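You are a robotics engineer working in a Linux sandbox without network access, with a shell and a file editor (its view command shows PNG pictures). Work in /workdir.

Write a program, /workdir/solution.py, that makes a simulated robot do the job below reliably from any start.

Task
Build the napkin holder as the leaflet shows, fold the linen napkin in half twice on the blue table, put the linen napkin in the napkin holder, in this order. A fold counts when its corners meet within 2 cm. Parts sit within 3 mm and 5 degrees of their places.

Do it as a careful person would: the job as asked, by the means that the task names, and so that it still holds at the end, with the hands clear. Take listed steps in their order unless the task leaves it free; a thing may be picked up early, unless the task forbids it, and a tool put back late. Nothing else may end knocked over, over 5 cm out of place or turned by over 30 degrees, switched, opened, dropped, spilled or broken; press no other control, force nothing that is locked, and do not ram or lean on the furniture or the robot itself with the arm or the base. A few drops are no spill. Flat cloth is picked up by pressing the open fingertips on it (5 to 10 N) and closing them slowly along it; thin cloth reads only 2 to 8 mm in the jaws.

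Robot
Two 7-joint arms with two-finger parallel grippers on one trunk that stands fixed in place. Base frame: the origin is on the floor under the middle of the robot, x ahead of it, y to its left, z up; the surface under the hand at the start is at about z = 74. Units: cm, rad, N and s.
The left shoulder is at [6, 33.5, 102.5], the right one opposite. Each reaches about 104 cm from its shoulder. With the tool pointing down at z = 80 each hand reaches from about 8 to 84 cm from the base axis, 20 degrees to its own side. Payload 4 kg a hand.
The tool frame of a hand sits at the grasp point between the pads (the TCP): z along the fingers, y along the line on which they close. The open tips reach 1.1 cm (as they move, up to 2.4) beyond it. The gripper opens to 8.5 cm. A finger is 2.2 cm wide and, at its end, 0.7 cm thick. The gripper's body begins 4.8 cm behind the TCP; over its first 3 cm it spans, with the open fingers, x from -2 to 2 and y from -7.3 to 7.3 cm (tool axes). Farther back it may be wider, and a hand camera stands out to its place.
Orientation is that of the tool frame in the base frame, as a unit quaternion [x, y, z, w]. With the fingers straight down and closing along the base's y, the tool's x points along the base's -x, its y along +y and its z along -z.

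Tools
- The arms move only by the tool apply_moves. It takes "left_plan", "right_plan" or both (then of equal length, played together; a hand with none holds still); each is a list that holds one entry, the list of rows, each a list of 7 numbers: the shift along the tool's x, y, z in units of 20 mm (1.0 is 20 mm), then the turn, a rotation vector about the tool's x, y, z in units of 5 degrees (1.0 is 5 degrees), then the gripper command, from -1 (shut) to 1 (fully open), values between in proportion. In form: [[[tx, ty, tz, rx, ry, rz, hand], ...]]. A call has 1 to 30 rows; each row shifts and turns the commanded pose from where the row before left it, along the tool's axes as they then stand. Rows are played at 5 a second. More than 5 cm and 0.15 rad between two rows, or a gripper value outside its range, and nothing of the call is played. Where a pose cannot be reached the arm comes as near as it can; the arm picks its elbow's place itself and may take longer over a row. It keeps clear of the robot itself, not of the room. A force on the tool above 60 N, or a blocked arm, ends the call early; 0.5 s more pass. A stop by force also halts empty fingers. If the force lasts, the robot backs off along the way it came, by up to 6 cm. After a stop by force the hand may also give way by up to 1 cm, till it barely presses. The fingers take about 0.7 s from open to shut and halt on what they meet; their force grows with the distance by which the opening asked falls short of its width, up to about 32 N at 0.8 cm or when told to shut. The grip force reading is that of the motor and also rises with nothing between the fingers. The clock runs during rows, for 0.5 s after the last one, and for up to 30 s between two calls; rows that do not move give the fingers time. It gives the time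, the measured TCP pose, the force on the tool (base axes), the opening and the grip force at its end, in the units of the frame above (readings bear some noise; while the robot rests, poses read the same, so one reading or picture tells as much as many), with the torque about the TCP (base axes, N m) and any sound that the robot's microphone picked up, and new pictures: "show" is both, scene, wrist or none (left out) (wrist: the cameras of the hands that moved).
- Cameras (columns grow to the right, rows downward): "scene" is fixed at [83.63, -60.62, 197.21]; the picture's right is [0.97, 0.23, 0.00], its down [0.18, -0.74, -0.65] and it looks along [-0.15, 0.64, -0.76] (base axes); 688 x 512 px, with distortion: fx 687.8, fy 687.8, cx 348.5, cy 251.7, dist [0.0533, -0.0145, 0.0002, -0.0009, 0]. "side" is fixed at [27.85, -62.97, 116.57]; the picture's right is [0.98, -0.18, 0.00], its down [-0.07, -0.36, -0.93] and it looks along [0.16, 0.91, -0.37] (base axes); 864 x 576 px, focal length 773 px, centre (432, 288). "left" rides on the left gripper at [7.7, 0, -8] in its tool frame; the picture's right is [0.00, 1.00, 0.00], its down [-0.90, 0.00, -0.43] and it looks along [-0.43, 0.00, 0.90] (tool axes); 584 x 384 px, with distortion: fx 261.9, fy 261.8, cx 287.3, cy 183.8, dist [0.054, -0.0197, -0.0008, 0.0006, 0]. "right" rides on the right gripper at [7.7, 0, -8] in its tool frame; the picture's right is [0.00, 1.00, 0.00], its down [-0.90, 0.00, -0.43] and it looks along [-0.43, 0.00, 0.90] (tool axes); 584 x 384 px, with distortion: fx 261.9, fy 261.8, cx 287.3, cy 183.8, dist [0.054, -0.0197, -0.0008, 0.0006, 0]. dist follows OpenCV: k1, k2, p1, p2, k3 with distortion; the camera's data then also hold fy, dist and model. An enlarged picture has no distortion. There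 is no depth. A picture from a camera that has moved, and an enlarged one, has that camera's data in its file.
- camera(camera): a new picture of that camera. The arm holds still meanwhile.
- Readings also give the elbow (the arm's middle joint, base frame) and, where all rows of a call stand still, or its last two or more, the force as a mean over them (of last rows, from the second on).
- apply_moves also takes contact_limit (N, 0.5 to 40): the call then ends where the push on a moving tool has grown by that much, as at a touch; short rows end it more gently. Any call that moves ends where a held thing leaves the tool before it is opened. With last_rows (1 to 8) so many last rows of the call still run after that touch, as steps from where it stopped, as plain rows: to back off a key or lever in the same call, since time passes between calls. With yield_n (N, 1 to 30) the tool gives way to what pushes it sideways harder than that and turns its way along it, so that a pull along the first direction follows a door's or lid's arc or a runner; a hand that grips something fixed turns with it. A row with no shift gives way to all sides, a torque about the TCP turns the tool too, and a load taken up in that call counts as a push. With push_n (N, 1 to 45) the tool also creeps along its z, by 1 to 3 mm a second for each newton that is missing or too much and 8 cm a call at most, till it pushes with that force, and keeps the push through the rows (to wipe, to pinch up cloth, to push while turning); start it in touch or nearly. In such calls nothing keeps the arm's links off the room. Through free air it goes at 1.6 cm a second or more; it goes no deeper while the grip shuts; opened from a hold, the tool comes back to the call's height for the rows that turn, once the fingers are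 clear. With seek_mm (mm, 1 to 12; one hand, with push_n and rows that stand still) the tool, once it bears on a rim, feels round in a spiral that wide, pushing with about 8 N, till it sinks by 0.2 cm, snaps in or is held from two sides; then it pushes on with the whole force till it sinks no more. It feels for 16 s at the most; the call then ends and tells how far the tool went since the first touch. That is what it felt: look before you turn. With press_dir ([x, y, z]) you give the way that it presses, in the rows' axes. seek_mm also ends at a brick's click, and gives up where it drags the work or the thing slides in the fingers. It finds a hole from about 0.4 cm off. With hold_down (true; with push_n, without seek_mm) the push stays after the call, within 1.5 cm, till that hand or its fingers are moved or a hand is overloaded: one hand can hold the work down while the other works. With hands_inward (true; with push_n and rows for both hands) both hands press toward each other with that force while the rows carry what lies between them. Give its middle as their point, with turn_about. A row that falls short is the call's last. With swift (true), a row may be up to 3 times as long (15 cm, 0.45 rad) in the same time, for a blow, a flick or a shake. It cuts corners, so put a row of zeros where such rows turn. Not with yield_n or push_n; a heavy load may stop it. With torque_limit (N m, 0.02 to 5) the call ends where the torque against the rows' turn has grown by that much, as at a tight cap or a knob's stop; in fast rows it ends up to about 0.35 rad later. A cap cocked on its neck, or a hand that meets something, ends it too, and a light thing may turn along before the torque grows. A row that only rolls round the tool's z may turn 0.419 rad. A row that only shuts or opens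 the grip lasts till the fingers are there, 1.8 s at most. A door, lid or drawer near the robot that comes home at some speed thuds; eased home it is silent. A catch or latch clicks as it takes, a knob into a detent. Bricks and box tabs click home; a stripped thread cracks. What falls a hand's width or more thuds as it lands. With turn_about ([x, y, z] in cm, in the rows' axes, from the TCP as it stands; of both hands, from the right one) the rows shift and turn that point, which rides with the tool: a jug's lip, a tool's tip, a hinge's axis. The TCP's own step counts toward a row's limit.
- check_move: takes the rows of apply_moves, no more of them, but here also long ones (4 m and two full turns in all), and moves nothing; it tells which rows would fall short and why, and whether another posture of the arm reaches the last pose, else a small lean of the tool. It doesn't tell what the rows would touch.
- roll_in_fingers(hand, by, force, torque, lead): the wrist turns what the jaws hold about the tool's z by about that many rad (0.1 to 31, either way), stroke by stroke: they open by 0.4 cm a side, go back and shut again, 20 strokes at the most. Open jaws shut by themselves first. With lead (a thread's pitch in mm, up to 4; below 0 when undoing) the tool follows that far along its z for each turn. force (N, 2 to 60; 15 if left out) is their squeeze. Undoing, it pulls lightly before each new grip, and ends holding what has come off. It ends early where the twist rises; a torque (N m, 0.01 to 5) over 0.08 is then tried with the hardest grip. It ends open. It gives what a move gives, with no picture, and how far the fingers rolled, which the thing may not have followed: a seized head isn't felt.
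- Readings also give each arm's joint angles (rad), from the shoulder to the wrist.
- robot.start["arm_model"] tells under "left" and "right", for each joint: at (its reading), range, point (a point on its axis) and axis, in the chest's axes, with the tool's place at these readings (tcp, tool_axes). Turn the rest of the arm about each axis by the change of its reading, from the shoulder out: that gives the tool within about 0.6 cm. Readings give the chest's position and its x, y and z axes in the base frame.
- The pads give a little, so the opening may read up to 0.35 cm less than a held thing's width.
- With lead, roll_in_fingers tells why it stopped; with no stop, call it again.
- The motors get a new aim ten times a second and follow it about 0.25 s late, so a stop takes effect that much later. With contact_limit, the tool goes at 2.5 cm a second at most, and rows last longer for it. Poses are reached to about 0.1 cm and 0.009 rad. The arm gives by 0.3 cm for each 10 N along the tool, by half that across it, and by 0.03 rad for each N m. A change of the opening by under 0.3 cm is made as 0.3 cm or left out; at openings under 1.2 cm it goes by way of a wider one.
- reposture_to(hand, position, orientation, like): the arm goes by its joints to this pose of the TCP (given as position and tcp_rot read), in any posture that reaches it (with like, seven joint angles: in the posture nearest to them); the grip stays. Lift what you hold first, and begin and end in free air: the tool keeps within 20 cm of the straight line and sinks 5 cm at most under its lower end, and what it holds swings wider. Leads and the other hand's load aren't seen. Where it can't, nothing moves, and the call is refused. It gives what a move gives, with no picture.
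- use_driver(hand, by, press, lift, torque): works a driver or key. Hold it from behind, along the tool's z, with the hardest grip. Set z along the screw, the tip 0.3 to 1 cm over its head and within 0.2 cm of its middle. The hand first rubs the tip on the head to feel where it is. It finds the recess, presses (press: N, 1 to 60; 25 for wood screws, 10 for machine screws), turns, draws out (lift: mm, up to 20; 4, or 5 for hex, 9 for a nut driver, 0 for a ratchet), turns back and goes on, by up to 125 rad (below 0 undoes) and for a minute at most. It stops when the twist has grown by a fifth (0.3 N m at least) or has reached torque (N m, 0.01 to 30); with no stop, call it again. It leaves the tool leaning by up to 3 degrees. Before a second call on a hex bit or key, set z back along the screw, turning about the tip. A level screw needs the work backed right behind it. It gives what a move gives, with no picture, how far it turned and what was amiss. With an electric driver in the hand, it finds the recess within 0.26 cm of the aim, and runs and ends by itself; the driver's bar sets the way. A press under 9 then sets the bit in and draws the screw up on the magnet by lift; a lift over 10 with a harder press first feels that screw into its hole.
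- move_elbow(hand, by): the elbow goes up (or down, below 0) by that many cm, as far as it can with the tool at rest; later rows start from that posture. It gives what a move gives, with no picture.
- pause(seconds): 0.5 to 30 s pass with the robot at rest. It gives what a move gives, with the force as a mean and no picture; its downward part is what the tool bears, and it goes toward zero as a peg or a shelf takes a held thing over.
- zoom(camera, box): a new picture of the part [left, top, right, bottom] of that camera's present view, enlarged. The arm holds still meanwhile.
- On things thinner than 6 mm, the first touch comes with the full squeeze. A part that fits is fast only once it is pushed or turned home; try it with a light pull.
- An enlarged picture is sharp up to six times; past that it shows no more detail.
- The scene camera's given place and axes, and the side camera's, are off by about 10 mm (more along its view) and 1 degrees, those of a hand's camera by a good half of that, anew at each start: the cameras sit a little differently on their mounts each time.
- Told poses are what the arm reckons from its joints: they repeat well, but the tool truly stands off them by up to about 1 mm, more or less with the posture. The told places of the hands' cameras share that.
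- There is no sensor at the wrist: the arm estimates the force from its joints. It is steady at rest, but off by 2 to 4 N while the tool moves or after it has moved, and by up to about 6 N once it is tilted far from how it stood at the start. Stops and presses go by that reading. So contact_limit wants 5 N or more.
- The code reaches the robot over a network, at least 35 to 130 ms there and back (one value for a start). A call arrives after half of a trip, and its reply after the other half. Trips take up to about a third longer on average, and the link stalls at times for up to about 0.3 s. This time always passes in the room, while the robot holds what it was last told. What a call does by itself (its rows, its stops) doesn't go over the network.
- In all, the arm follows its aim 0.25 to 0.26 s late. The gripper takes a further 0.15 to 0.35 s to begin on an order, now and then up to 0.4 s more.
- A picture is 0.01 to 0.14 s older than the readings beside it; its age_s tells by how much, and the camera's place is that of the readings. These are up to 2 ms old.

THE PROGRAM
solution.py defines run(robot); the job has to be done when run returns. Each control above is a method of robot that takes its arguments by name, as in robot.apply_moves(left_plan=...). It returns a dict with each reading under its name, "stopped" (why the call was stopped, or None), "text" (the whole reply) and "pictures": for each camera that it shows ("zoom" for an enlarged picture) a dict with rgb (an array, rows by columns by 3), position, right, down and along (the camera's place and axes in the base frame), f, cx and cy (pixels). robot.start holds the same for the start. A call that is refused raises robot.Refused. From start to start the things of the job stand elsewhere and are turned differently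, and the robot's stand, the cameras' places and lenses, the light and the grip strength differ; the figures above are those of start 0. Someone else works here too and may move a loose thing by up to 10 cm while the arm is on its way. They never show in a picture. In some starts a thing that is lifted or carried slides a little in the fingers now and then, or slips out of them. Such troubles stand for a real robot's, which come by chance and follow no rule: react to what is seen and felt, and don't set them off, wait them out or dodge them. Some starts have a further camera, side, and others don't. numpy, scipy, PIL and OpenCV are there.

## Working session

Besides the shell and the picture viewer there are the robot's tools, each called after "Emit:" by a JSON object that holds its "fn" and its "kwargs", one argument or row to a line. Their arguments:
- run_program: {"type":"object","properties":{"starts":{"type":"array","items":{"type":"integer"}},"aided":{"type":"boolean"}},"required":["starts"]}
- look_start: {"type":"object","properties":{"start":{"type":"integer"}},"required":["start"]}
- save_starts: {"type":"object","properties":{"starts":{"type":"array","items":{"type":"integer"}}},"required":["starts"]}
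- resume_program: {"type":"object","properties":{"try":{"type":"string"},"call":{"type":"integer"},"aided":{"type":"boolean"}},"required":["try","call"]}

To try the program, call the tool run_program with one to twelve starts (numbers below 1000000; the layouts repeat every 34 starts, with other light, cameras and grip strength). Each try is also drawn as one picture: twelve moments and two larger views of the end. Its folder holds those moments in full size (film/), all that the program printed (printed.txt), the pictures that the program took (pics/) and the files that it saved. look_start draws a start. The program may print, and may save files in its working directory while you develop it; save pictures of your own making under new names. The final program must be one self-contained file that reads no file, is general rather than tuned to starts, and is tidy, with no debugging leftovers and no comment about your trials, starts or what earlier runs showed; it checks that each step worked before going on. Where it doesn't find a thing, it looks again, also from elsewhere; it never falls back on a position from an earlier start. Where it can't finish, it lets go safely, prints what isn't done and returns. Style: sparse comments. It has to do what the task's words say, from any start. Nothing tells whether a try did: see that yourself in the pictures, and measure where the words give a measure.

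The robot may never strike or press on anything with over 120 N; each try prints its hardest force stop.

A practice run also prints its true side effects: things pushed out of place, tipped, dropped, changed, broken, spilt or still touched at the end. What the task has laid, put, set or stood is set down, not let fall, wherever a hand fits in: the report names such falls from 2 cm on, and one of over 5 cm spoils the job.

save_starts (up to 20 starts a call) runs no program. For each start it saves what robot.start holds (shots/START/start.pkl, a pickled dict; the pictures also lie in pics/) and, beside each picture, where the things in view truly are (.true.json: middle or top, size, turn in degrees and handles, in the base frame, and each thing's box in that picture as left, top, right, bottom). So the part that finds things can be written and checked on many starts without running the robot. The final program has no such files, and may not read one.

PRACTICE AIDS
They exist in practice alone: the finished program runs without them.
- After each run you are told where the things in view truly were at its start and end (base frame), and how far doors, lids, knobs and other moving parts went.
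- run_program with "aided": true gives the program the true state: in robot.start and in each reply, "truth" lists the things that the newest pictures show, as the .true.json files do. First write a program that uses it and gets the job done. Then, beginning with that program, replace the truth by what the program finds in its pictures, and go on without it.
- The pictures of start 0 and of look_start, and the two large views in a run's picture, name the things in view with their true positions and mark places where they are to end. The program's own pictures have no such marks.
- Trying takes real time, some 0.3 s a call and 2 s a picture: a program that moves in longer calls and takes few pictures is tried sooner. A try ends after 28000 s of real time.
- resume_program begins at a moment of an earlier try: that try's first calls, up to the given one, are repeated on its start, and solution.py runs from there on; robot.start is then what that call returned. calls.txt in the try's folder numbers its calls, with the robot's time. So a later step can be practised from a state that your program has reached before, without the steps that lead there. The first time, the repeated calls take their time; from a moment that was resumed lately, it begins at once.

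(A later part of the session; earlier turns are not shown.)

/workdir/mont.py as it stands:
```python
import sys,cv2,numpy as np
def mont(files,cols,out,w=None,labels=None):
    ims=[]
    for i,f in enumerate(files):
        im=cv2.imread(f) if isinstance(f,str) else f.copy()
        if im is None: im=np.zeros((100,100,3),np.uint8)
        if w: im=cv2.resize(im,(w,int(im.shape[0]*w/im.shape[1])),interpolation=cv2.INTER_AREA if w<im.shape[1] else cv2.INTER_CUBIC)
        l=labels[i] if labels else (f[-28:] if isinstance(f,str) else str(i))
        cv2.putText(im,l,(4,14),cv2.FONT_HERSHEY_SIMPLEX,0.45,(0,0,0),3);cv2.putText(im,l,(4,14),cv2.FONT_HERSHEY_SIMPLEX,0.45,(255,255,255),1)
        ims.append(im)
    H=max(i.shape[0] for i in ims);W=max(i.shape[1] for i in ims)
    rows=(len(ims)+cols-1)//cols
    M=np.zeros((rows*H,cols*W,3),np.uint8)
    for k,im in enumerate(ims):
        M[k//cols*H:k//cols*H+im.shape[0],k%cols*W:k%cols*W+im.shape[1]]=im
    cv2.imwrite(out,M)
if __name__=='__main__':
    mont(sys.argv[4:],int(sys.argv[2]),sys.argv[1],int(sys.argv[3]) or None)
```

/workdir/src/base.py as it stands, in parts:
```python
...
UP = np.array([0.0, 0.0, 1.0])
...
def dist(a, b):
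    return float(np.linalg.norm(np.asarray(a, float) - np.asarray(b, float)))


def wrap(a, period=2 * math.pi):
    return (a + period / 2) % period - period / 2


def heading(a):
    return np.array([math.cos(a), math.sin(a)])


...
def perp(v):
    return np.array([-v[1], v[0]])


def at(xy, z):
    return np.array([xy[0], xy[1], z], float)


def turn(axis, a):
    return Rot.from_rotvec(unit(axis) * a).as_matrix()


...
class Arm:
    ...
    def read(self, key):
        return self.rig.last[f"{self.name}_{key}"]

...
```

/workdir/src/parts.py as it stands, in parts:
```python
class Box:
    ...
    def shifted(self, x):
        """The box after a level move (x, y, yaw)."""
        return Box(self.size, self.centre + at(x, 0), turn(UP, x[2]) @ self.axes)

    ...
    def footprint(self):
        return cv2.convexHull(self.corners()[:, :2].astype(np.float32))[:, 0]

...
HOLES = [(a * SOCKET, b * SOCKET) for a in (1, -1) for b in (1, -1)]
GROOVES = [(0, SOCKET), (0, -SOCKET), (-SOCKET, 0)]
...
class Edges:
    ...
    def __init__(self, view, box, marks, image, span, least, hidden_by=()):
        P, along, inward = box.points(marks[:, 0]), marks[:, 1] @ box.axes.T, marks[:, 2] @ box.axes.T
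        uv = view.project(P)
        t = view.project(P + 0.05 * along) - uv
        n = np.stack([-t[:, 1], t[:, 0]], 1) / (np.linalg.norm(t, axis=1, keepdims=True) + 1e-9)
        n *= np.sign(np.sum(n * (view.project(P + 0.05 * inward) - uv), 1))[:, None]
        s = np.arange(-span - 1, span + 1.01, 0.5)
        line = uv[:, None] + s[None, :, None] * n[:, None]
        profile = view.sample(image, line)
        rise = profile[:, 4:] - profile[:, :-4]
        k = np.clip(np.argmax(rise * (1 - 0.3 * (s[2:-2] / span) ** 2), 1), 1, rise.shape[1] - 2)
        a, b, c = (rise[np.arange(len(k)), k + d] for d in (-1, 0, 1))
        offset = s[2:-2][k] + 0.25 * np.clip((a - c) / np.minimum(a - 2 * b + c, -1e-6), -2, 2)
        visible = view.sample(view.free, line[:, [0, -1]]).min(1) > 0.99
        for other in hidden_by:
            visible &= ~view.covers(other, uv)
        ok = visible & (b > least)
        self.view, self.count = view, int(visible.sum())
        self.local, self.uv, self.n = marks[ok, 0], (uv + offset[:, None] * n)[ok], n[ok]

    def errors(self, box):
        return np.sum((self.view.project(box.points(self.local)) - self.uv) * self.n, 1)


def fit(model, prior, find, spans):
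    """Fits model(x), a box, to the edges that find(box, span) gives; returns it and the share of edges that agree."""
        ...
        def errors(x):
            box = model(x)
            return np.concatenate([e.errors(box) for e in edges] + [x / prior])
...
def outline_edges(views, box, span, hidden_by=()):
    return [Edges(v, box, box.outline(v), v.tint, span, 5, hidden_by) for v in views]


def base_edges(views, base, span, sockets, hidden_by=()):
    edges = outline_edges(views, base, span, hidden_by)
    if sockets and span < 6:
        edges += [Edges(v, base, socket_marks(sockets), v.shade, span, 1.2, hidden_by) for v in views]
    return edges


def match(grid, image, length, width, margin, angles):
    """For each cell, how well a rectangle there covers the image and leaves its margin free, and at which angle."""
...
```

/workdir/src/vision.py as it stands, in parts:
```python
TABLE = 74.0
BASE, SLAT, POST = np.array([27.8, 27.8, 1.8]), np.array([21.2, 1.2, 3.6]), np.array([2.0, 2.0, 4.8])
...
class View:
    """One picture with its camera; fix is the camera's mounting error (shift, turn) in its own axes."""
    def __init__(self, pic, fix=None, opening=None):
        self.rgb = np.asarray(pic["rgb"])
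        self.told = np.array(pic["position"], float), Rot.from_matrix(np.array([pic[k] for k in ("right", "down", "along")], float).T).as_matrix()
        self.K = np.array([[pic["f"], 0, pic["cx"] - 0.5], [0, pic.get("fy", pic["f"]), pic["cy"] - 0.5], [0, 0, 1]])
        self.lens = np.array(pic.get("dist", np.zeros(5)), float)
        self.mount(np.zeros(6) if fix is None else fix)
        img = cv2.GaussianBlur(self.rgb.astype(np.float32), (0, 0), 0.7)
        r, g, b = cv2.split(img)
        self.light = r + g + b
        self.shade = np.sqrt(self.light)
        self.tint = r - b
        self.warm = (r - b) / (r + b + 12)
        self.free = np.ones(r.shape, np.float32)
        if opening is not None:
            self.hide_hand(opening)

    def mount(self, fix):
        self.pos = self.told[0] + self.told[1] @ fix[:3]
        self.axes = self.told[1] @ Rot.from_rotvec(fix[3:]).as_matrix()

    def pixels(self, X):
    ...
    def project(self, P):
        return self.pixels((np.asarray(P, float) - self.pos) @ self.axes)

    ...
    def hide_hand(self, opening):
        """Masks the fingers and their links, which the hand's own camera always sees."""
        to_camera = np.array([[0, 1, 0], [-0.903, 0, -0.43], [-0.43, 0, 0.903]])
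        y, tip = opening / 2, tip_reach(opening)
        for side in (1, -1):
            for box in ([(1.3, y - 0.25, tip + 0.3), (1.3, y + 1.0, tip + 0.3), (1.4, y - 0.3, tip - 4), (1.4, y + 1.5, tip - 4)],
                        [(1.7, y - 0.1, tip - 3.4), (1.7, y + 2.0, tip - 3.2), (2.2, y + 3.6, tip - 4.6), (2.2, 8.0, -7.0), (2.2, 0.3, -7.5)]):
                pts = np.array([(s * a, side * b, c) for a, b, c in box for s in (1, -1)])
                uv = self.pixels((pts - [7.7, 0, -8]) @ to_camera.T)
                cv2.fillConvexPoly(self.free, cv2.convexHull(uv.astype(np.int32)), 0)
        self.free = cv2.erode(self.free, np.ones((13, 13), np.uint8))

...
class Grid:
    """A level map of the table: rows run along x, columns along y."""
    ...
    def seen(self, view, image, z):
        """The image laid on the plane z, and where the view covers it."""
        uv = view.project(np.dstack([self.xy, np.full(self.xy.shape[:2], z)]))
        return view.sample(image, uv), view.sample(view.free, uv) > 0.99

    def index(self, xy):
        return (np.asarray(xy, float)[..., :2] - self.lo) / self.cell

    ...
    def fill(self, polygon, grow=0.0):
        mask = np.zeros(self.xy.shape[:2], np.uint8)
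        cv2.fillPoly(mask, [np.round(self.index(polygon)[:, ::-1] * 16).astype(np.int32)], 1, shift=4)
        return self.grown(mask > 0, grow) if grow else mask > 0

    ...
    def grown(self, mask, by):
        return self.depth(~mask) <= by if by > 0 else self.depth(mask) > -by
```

View /workdir/v/a.jpg

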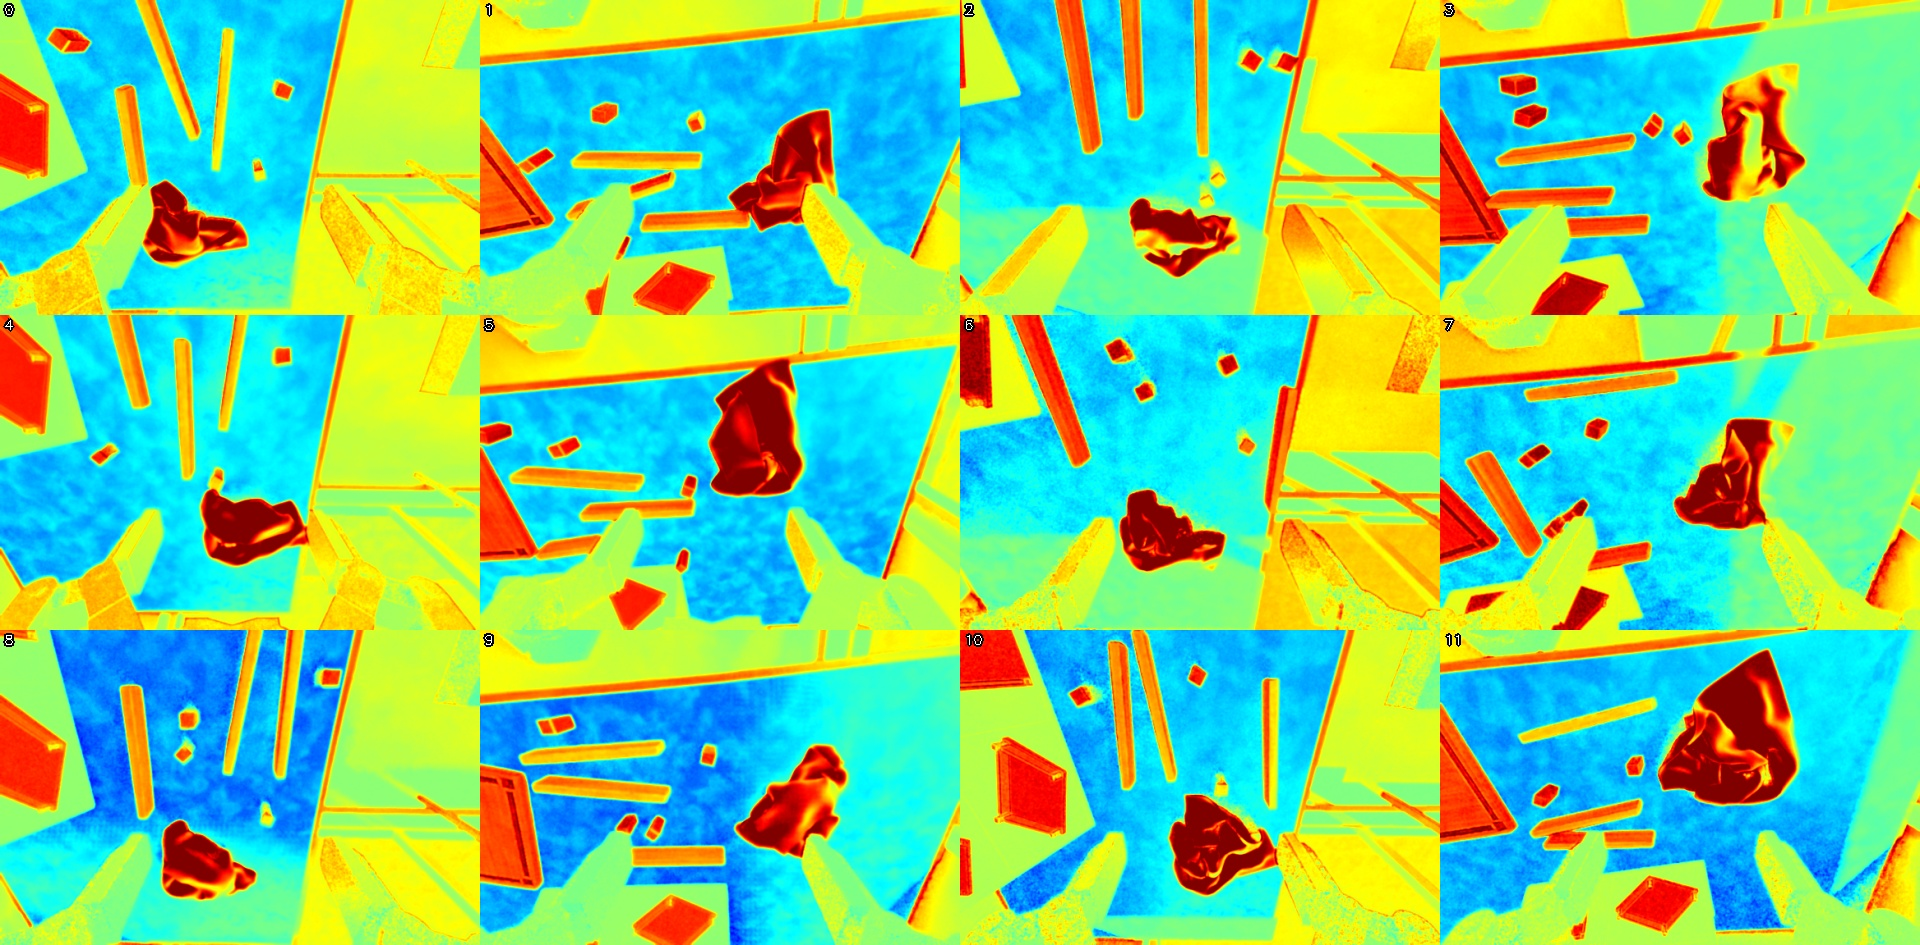

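```bash
cd /workdir && cat > t4.py <<'E'
exec(open('src/base.py').read()+open('src/vision.py').read()+open('src/parts.py').read())
import pickle,glob,sys
np.set_printoptions(precision=2,suppress=True,linewidth=200)
for d in sorted(glob.glob('runs/013*')):
    P,T=pickle.load(open(d+'/views.pkl','rb')); V=[View(p[1],None,p[2]) for p in P]
    c,A,fx=pickle.load(open(d+'/cal.pkl','rb')); b=Box(BASE,c,A)
    G=V[7:11]+V[14:15]
    for v in G: v.mount(fx[0]); v.K0=v.K.copy()
    E=base_edges(G,b,3,HOLES+GROOVES)
    print(d,[round(float(np.median(e.errors(b))),2) for e in E])
    for mode in range(3):
        def res(x):
            for v in G:
                v.mount(fx[0]+x[3:9]); v.K=v.K0.copy(); v.K[0,0]*=1+x[11]; v.K[1,1]*=1+x[11]; v.K[:2,2]+=x[12:14]
            bb=b.shifted(x)
            return np.concatenate([e.errors(bb)-x[9+(k>=len(G))] for k,e in enumerate(E)]+[x[11:12]*(1e4 if mode<1 else 0),x[12:14]*(1e3 if mode<2 else 0)])
        r=optimize.least_squares(res,np.zeros(14),loss='soft_l1',f_scale=0.5)
        print('  ',round(float(np.median(abs(r.fun))),3),r.x[:2],fx[0][:3]+r.x[3:6],r.x[9:11],round(r.x[11],4),r.x[12:])
E
python3 t4.py
```

```text
runs/013_start1 [-0.03, -0.12, -0.15, -0.12, -0.06, 0.27, 0.3, 0.18, 0.05, 0.22]
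   0.193 [0.03 0.04] [-0.18  0.63  0.56] [-0.08  0.23] -0.0 [-0.  0.]
   0.192 [0.03 0.04] [-0.17  0.64  0.59] [-0.07  0.23] -0.0011 [-0. -0.]
   0.188 [0.03 0.03] [-0.19  0.65  0.69] [-0.09  0.24] -0.0043 [-0.67 -0.36]
runs/013_start18 [-0.09, 0.39, 0.49, -0.16, -0.02, 0.36, 0.06, 0.25, 0.18, 0.44]
   0.266 [-0.02 -0.09] [0.45 0.03 2.03] [0.05 0.3 ] 0.0 [-0. -0.]
   0.257 [-0.03 -0.09] [ 0.42 -0.02  1.88] [0.02 0.31] 0.0054 [-0.  0.]
   0.243 [-0.03 -0.1 ] [ 0.37 -0.04  1.97] [-0.    0.31] 0.0022 [-1.4  -0.55]
runs/013_start2 [-0.09, 0.03, 0.26, 0.17, 0.29, 0.37, 0.42, 0.66, 0.38, 0.63]
   0.271 [-0.01 -0.05] [ 0.19 -0.09 -1.47] [0.2  0.51] 0.0 [-0. -0.]
   0.24 [-0.02 -0.05] [ 0.16 -0.14 -1.66] [0.18 0.51] 0.0065 [-0.  0.]
   0.243 [-0.02 -0.06] [ 0.11 -0.1  -1.76] [0.16 0.51] 0.009 [-0.64  1.16]
runs/013_start32 [0.02, 0.3, -0.1, -0.16, -0.09, 0.26, 0.12, 0.46, 0.4, 0.44]
   0.255 [ 0.03 -0.02] [-0.1  -0.21  0.31] [-0.02  0.33] -0.0 [0. 0.]
   0.264 [ 0.03 -0.02] [-0.09 -0.2   0.35] [-0.01  0.33] -0.0014 [ 0. -0.]
   0.259 [ 0.03 -0.02] [-0.08 -0.21  0.35] [-0.01  0.33] -0.0013 [ 0.09 -0.09]
runs/013_start5 [0.25, -0.16, 0.18, 0.26, 0.02, 0.58, 0.62, 0.72, 0.63, 0.75]
   0.263 [ 0.12 -0.01] [ 0.02 -0.36  0.55] [0.22 0.62] 0.0 [-0. -0.]
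   0.246 [0.11 0.  ] [-0.01 -0.43  0.31] [0.16 0.62] 0.0087 [-0. -0.]
   0.25 [ 0.11 -0.01] [-0.04 -0.43  0.44] [0.14 0.62] 0.0044 [-0.96 -0.7 ]
runs/013_start8 [0.01, 0.06, -0.09, -0.12, -0.34, 0.34, 0.05, 0.19, 0.12, 0.31]
   0.238 [-0.02 -0.01] [-0.11 -0.46 -0.8 ] [-0.25  0.19] -0.0 [0. 0.]
   0.252 [-0.01 -0.01] [-0.08 -0.42 -0.64] [-0.22  0.19] -0.0059 [-0.  0.]
   0.245 [-0.01 -0.01] [-0.1  -0.4  -0.73] [-0.2   0.19] -0.0035 [-0.11  0.86]
```

```bash
cd /workdir && python3 - <<'E'
s=open('src/vision.py').read()
s=s.replace('''uv = self.pixels((pts - [7.7, 0, -8]) @ to_camera.T)''','''uv = self.project(self.told[0] + (pts - [7.7, 0, -8]) @ to_camera.T @ self.told[1].T)''')
open('src/vision.py','w').write(s)
E
cat >> src/parts.py <<'E'


def occupied(grid, views, heights):
    """From -1 to 1: whether something warm-coloured fills these heights over each cell in every view."""
    layers = [grid.seen(v, np.clip(v.warm / 0.1, -1, 1), TABLE + z) for v in views for z in heights]
    least = np.min([np.where(ok, m, 1) for m, ok in layers], 0)
    return np.where(sum(ok for _, ok in layers) > len(heights), least, -1).astype(np.float32)


def settle(views, box, spans=(6, 3, 2), hidden_by=()):
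    return fit(box.shifted, np.array([1.5, 1.5, 0.5]), lambda b, span: outline_edges(views, b, span, hidden_by), spans)


def spot_parts(views, size, axes, lo=(20, -20), hi=(90, 95)):
    """Boxes of this size and attitude that rest on the table, each with the share of its outline that is seen."""
    grid, extent, found = Grid(lo, hi, 0.3), np.abs(axes) @ size, []
    filled = occupied(grid, views, np.linspace(0.3, extent[2] - 0.4, 3))
    score, angle = match(grid, filled, extent[0], extent[1], 0.8, np.arange(0, math.pi, 0.1 if extent[0] < 10 else 0.04))
    while score.max() > 0.75 and len(found) < 12:
        k = np.unravel_index(np.argmax(score), score.shape)
        box = Box(size, at(grid.xy[k], TABLE + extent[2] / 2), turn(UP, angle[k]) @ axes)
        found.append((*settle(views, box), score[k]))
        score[grid.fill(box.footprint(), 1.5 + extent[1] / 2)] = 0
    return found
E
cat > t3.py <<'E'
exec(open('src/base.py').read()+open('src/vision.py').read()+open('src/parts.py').read())
import pickle,glob,sys
from mont import mont
np.set_printoptions(precision=2,suppress=True,linewidth=200)
ims=[]
for d in sorted(glob.glob('runs/013*')):
    P,T=pickle.load(open(d+'/views.pkl','rb')); c,A,fx=pickle.load(open(d+'/cal.pkl','rb'))
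    V=[View(p[1],fx[int(p[0]=='right')],p[2]) for p in P]
    S=[V[k] for k in (0,6,7,11,12,13)]
    t0=time.time()
    for size,name,per in ((SLAT,'side slat',180),(POST,'corner post',90)):
        o=[]
        for b,sh,sc in spot_parts(S,size,np.eye(3)):
            t=min([t for t in T if t['name']==name],key=lambda t:dist(t['centre'],b.centre))
            o.append(f"[{dist(t['centre'],b.centre):.2f} {wrap(math.degrees(b.yaw)-t['yaw'],per):.0f} sh{sh:.2f} sc{sc:.2f}]")
        print(d[-7:],' '.join(o))
    print(time.time()-t0)
    ims.append(cv2.cvtColor((occupied(Grid((20,-20),(90,95),0.3),S,(0.3,1.7,3.2))*127+128).astype(np.uint8),cv2.COLOR_GRAY2BGR))
mont(ims,3,'v/a.jpg',600)
E
python3 t3.py
```

```text
_start1 [0.07 -0 sh1.00 sc1.60] [0.01 -1 sh1.00 sc1.58] [0.08 -0 sh0.94 sc1.51] [12.55 1 sh0.52 sc1.07] [21.50 82 sh0.32 sc1.04] [38.48 -78 sh0.22 sc1.02] [35.47 -7 sh0.32 sc1.00] [34.86 6 sh0.50 sc0.88] [27.25 -8 sh0.35 sc0.86] [24.55 6 sh0.39 sc0.82] [18.19 78 sh0.38 sc0.80] [18.41 6 sh0.46 sc0.80]
_start1 [0.07 -0 sh0.98 sc1.56] [0.06 -1 sh0.91 sc1.43] [0.06 -1 sh0.96 sc1.39] [22.34 -21 sh0.31 sc1.23] [15.94 -31 sh0.31 sc1.23] [29.09 -2 sh0.00 sc1.18] [33.53 -19 sh0.36 sc1.12] [13.76 -15 sh0.36 sc1.11] [14.48 -24 sh0.34 sc1.11] [30.56 8 sh0.25 sc1.08] [28.49 -12 sh0.38 sc1.05] [31.42 -16 sh0.38 sc1.05]
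1.537855863571167
start18 [0.10 0 sh1.00 sc1.60] [0.09 0 sh1.00 sc1.59] [0.15 0 sh1.00 sc1.59] [45.49 -41 sh0.34 sc1.07] [33.29 -1 sh0.50 sc1.04] [13.69 -88 sh0.30 sc1.03] [18.15 9 sh0.42 sc1.02] [28.77 5 sh0.39 sc1.00] [35.81 -76 sh0.23 sc0.97] [25.08 1 sh0.33 sc0.88] [42.35 4 sh0.44 sc0.75]
start18 [0.09 1 sh0.87 sc1.40] [0.01 -0 sh0.67 sc1.22] [39.21 25 sh0.19 sc1.16] [22.73 20 sh0.44 sc1.16] [45.54 -27 sh0.20 sc1.16] [41.28 27 sh0.28 sc1.13] [25.11 -40 sh0.00 sc1.12] [34.25 -33 sh0.36 sc1.11] [0.07 -2 sh0.79 sc1.11] [45.76 20 sh0.31 sc1.11] [16.18 28 sh0.34 sc1.10] [28.18 29 sh0.32 sc1.10]
1.4510445594787598
_start2 [0.17 0 sh0.96 sc1.58] [0.17 0 sh1.00 sc1.58] [0.14 -0 sh1.00 sc1.56] [17.39 -82 sh0.45 sc1.05] [38.27 88 sh0.39 sc1.04] [28.54 7 sh0.40 sc1.03] [42.20 1 sh0.34 sc1.01] [23.31 11 sh0.42 sc0.93] [14.39 1 sh0.45 sc0.84] [32.70 5 sh0.30 sc0.79] [30.09 12 sh0.01 sc0.78] [30.05 -57 sh0.12 sc0.76]
_start2 [0.16 1 sh0.94 sc1.47] [0.16 -1 sh0.95 sc1.42] [0.15 -2 sh0.92 sc1.39] [0.05 1 sh0.88 sc1.29] [8.20 18 sh0.36 sc1.12] [10.95 32 sh0.41 sc1.12] [31.15 33 sh0.16 sc1.11] [22.81 20 sh0.40 sc1.11] [5.56 7 sh0.49 sc1.02] [27.64 -1 sh0.42 sc1.00] [17.92 -44 sh0.21 sc1.00] [35.09 41 sh0.00 sc0.98]
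1.4864835739135742
start32 [0.10 0 sh1.00 sc1.56] [0.09 -0 sh0.93 sc1.50] [0.01 -0 sh1.00 sc1.42] [10.48 10 sh0.52 sc1.03] [14.30 -1 sh0.41 sc1.03] [22.44 84 sh0.22 sc0.98] [23.31 24 sh0.15 sc0.88] [27.33 -82 sh0.42 sc0.86] [20.28 -75 sh0.22 sc0.78] [12.13 -0 sh0.25 sc0.78] [34.07 -29 sh0.11 sc0.75]
start32 [0.06 -4 sh0.91 sc1.27] [38.62 -26 sh0.31 sc1.26] [43.36 -26 sh0.36 sc1.23] [0.03 -1 sh0.82 sc1.22] [36.85 33 sh0.10 sc1.22] [25.87 44 sh0.29 sc1.17] [24.86 -13 sh0.36 sc1.15] [38.08 -12 sh0.20 sc1.13] [23.69 -12 sh0.35 sc1.12] [17.74 -13 sh0.37 sc1.10] [16.61 -12 sh0.35 sc1.09] [8.97 -36 sh0.41 sc1.07]
1.4075324535369873
_start5 [0.14 -1 sh1.00 sc1.58] [0.13 -0 sh1.00 sc1.58] [0.10 -0 sh0.98 sc1.57] [19.15 83 sh0.41 sc1.03] [24.89 -18 sh0.38 sc1.03] [36.72 -11 sh0.29 sc1.02] [44.05 -1 sh0.55 sc0.85] [41.32 -88 sh0.22 sc0.84] [24.41 51 sh0.36 sc0.81]
_start5 [33.50 6 sh0.29 sc1.25] [28.24 -18 sh0.32 sc1.22] [43.50 13 sh0.00 sc1.14] [42.48 -16 sh0.22 sc1.14] [14.86 -23 sh0.34 sc1.12] [26.48 18 sh0.14 sc1.12] [32.14 -22 sh0.32 sc1.11] [30.48 -18 sh0.00 sc1.10] [16.88 35 sh0.39 sc1.07] [24.75 1 sh0.12 sc1.05] [16.47 -13 sh0.31 sc1.04] [37.91 5 sh0.25 sc1.03]
1.3211379051208496
_start8 [0.07 0 sh1.00 sc1.59] [0.04 0 sh0.96 sc1.58] [0.07 -0 sh1.00 sc1.56] [42.41 88 sh0.28 sc1.04] [30.57 -3 sh0.41 sc1.03] [19.44 86 sh0.43 sc1.03] [34.51 -4 sh0.40 sc0.85] [22.49 -9 sh0.43 sc0.82]
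_start8 [13.30 -11 sh0.29 sc1.24] [0.06 1 sh0.93 sc1.16] [4.47 27 sh0.36 sc1.13] [37.36 35 sh0.27 sc1.12] [33.18 -25 sh0.29 sc1.12] [13.05 30 sh0.34 sc1.11] [22.73 34 sh0.32 sc1.05] [16.56 -11 sh0.30 sc1.01] [18.94 -7 sh0.12 sc1.01] [8.36 -28 sh0.27 sc1.00] [33.43 10 sh0.10 sc0.99] [13.87 -8 sh0.54 sc0.98]
1.3153760433197021
```

View /workdir/v/a.jpg

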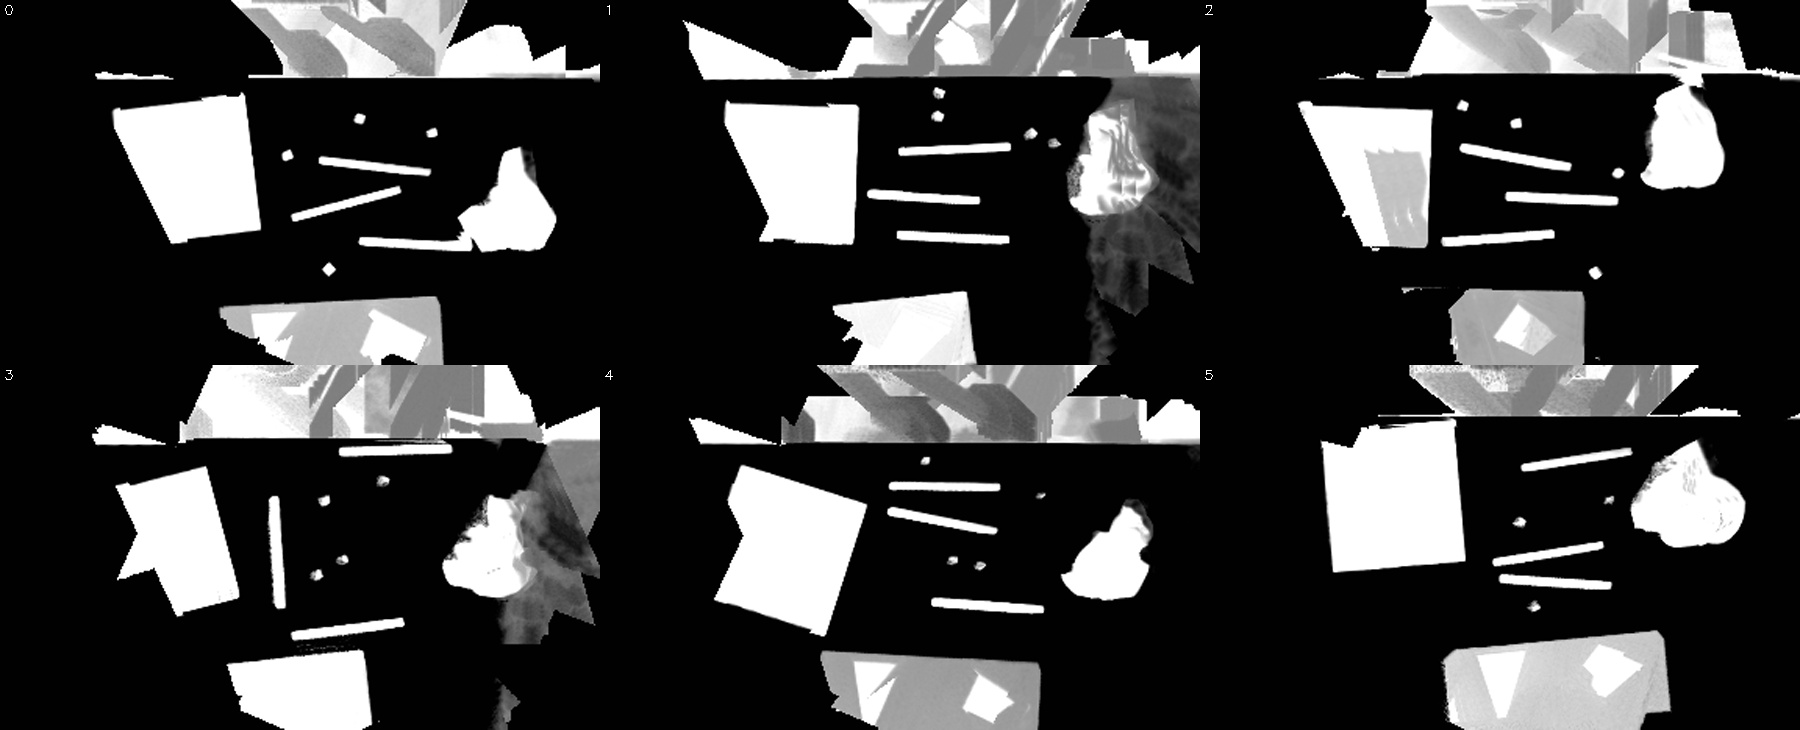

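```bash
cd /workdir && python3 - <<'E'
s=open('src/vision.py').read()
s=s.replace('''        self.warm = (r - b) / (r + b + 12)
''','''        self.warm = (r - b) / (r + b + 12)
        self.colour = np.sqrt(img)
        # Sun bleaches the blue top to white, so bright pixels must be truly warm to count as a thing.
        self.thing = np.clip((self.warm - np.interp(self.light, (420, 660), (-0.08, 0.015))) / np.interp(self.light, (420, 700), (0.06, 0.02)), -1, 1).astype(np.float32)
''')
open('src/vision.py','w').write(s)
s=open('src/parts.py').read()
s=s.replace('''        rise = profile[:, 4:] - profile[:, :-4]
''','''        rise = profile[:, 4:] - profile[:, :-4]
        if rise.ndim == 3:
            rise = np.linalg.norm(rise, axis=2)
''')
s=s[:s.index('def occupied(')]
s+='''def occupied(grid, views, heights):
    """From -1 to 1: whether something other than the blue top fills these heights over each cell in every view."""
    layers = [grid.seen(v, v.thing, TABLE + z) for v in views for z in heights]
    least = np.min([np.where(ok, m, 1) for m, ok in layers], 0)
    return np.where(sum(ok for _, ok in layers) > len(heights), least, -1).astype(np.float32)


def settle(views, box, spans=(6, 3, 2), hidden_by=()):
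    return fit(box.shifted, np.array([1.5, 1.5, 0.5]), lambda b, span: outline_edges(views, b, span, hidden_by), spans)


def spot_parts(grid, views, allowed, size, axes):
    """Boxes of this size and attitude that rest on the table, the best seen first."""
    extent, found = np.abs(axes) @ size, []
    filled = occupied(grid, views, np.linspace(0.3, extent[2] - 0.4, 3))
    score, angle = match(grid, filled, extent[0], extent[1], 0.8, np.arange(0, math.pi, 0.1 if extent[0] < 10 else 0.04))
    score[~allowed] = 0
    for _ in range(14):
        k = np.unravel_index(np.argmax(score), score.shape)
        if score[k] < 0.8:
            break
        box = Box(size, at(grid.xy[k], TABLE + extent[2] / 2), turn(UP, angle[k]) @ axes)
        found.append((*settle(views, box), score[k]))
        score[grid.fill(box.footprint(), 1.2 + extent[1] / 2)] = 0
    return sorted(found, key=lambda f: -f[1] - f[2])


class Room:
    """The table top, and the leaflet that leans back at its far side."""

    def __init__(self, views):
        self.grid = grid = Grid((14, -22), (96, 112), 0.3)
        blue = np.any([(m < -0.5) & ok for m, ok in (grid.seen(v, v.thing, TABLE) for v in views)], 0)
        blue = largest(grid.grown(grid.grown(blue, -0.7), 0.7))
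        self.top = grid.fill(cv2.convexHull(grid.xy[blue].astype(np.float32))[:, 0])
        self.near = float(np.percentile(grid.xy[np.argmax(self.top, 0), 0, 0][self.top.any(0)], 30))
        behind = grid.xy[..., 0] > self.near + 33
        blobs, n = ndimage.label(grid.grown(grid.grown(occupied(grid, views, (0.3,)) > 0, -1.5), 1.5) & behind)
        blobs = [blobs == k + 1 for k in range(n)]
        board = max(blobs, key=lambda m: np.sum(m & (grid.xy[..., 0] > self.near + 46) & (np.abs(grid.xy[..., 1] - 42) < 28)))
        cols = np.flatnonzero(board.any(0))
        front = grid.xy[np.argmax(board, 0)[cols], cols]
        line = cv2.fitLine(front.astype(np.float32), cv2.DIST_L1, 0, 0.01, 0.01).ravel()
        self.foot, self.back = line[2:], perp(line[:2]) * np.sign(perp(line[:2])[0])
        along = (front[np.abs((front - self.foot) @ self.back) < 1.5] - self.foot) @ perp(self.back)
        self.ends = min(along.min(), along.max() - 42), max(along.max(), along.min() + 42)

    def leaflet_gap(self, P):
        d = np.asarray(P, float) - at(self.foot, TABLE)
        along = d[..., :2] @ perp(self.back)
        return np.max([d @ at(-0.81 * self.back, 0.59), self.ends[0] - along, along - self.ends[1], d[..., 2] - 27], 0)


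def largest(mask):
    blobs, n = ndimage.label(mask)
    return blobs == 1 + np.argmax(np.bincount(blobs.ravel())[1:]) if n else mask
'''
open('src/parts.py','w').write(s)
E
cat > t3.py <<'E'
exec(open('src/base.py').read()+open('src/vision.py').read()+open('src/parts.py').read())
import pickle,glob,sys
from mont import mont
np.set_printoptions(precision=2,suppress=True,linewidth=200)
ims=[]
for d in sorted(glob.glob('runs/013*')):
    P,T=pickle.load(open(d+'/views.pkl','rb')); c,A,fx=pickle.load(open(d+'/cal.pkl','rb'))
    V=[View(p[1],fx[int(p[0]=='right')],p[2]) for p in P]
    S=[V[k] for k in (0,6,7,11,12,13)]
    t0=time.time(); room=Room(V); g=room.grid
    lf=[t for t in T if t['name']=='leaflet'][0]; print(room.near,room.foot,room.back,room.ends,room.leaflet_gap(at(np.array(lf['centre'][:2])-perp(heading(math.radians(lf['yaw'])))*9.65,74)))
    allowed=room.top&~g.fill(Box(BASE,c,A).footprint(),0.5)&(room.leaflet_gap(np.dstack([g.xy,np.full(g.xy.shape[:2],74)]))>0.3)
    for size,name,per in ((SLAT,'side slat',180),(POST,'corner post',90)):
        o=[]
        for b,sh,sc in spot_parts(g,S,allowed,size,np.eye(3))[:6]:
            t=min([t for t in T if t['name']==name],key=lambda t:dist(t['centre'],b.centre))
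            o.append(f"[{dist(t['centre'],b.centre):.2f} {wrap(math.degrees(b.yaw)-t['yaw'],per):.0f} sh{sh:.2f} sc{sc:.2f}]")
        print(d[-7:],' '.join(o))
    print(time.time()-t0)
    im=cv2.cvtColor((occupied(g,S,(0.3,1.7,3.2))*127+128).astype(np.uint8),cv2.COLOR_GRAY2BGR); im[~allowed,0]=128; ims.append(im)
mont(ims,3,'v/a.jpg',600)
E
python3 t3.py
```

```text
34.700000000000045 [77.77 46.53] [1.   0.05] (np.float64(-24.440636994606013), np.float64(17.806571150654698)) 0.05560363194748243
_start1 [0.07 -0 sh1.00 sc1.60] [0.01 -1 sh1.00 sc1.58] [0.08 -0 sh0.95 sc1.48] [11.71 0 sh0.49 sc1.06]
_start1 [0.07 -0 sh0.97 sc1.59] [0.06 -1 sh0.96 sc1.53] [0.05 -1 sh0.92 sc1.56] [0.09 0 sh0.95 sc1.42] [15.95 8 sh0.38 sc1.21] [22.34 -21 sh0.32 sc1.22]
2.138115167617798
34.700000000000045 [78.56 26.15] [0.99 0.11] (np.float64(-18.328263205929524), np.float64(24.177457540587756)) 0.0878154673405338
start18 [0.10 0 sh1.00 sc1.59] [0.09 0 sh1.00 sc1.59] [0.15 0 sh1.00 sc1.58]
start18 [0.09 0 sh0.87 sc1.54] [0.07 -2 sh0.79 sc1.54] [0.01 -1 sh0.66 sc1.54] [0.05 -1 sh0.65 sc1.44] [18.86 8 sh0.42 sc1.15] [8.99 -36 sh0.49 sc1.04]
1.9400336742401123
34.700000000000045 [75.8  38.57] [ 1.   -0.01] (np.float64(-26.953517780422374), np.float64(15.335145984993073)) -0.01984681265132309
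_start2 [0.16 0 sh1.00 sc1.54] [0.17 0 sh0.96 sc1.56] [0.14 -0 sh1.00 sc1.51] [11.89 0 sh0.51 sc0.95]
_start2 [0.17 1 sh0.95 sc1.57] [0.17 -1 sh0.95 sc1.54] [0.15 -2 sh0.92 sc1.54] [0.05 1 sh0.87 sc1.50] [6.32 -17 sh0.49 sc1.07] [13.96 -23 sh0.46 sc1.03]
2.0022153854370117
35.00000000000005 [77.94 19.63] [0.99 0.11] (np.float64(-12.446933672127301), np.float64(30.19143241316371)) 0.014889469842117229
start32 [0.10 0 sh1.00 sc1.49] [0.09 -0 sh0.93 sc1.45] [0.01 -0 sh1.00 sc1.31]
start32 [0.06 -4 sh0.92 sc1.52] [0.03 -1 sh0.82 sc1.56] [0.06 -1 sh0.91 sc1.39] [0.09 2 sh0.77 sc1.49] [12.77 18 sh0.38 sc1.30] [8.98 -36 sh0.42 sc1.13]
1.9742553234100342
35.00000000000005 [75.53 32.6 ] [ 1.   -0.05] (np.float64(-10.094509236982145), np.float64(33.62024723468147)) 0.18352284368482993
_start5 [0.14 -1 sh1.00 sc1.60] [0.13 -0 sh1.00 sc1.56] [0.10 -0 sh0.98 sc1.56] [53.96 -86 sh0.64 sc0.91] [12.07 -2 sh0.42 sc0.86] [24.40 51 sh0.33 sc0.83]
_start5 [0.07 4 sh0.92 sc1.35] [0.16 -1 sh0.93 sc1.33] [0.24 2 sh0.85 sc1.16] [48.91 22 sh0.45 sc1.03] [16.45 -14 sh0.38 sc1.08] [16.97 22 sh0.37 sc1.07]
2.02923846244812
29.600000000000037 [73.46 42.26] [1.   0.09] (np.float64(-15.837424773779107), np.float64(26.39956696698419)) 0.03817475394447036
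_start8 [0.07 -0 sh1.00 sc1.60] [0.07 0 sh1.00 sc1.59] [0.04 0 sh0.97 sc1.57]
_start8 [0.06 1 sh0.93 sc1.49] [0.14 -1 sh0.75 sc1.45] [0.07 0 sh0.88 sc1.18] [13.88 -8 sh0.54 sc0.96] [4.50 26 sh0.33 sc1.08] [17.86 23 sh0.46 sc0.89]
1.8474633693695068
```

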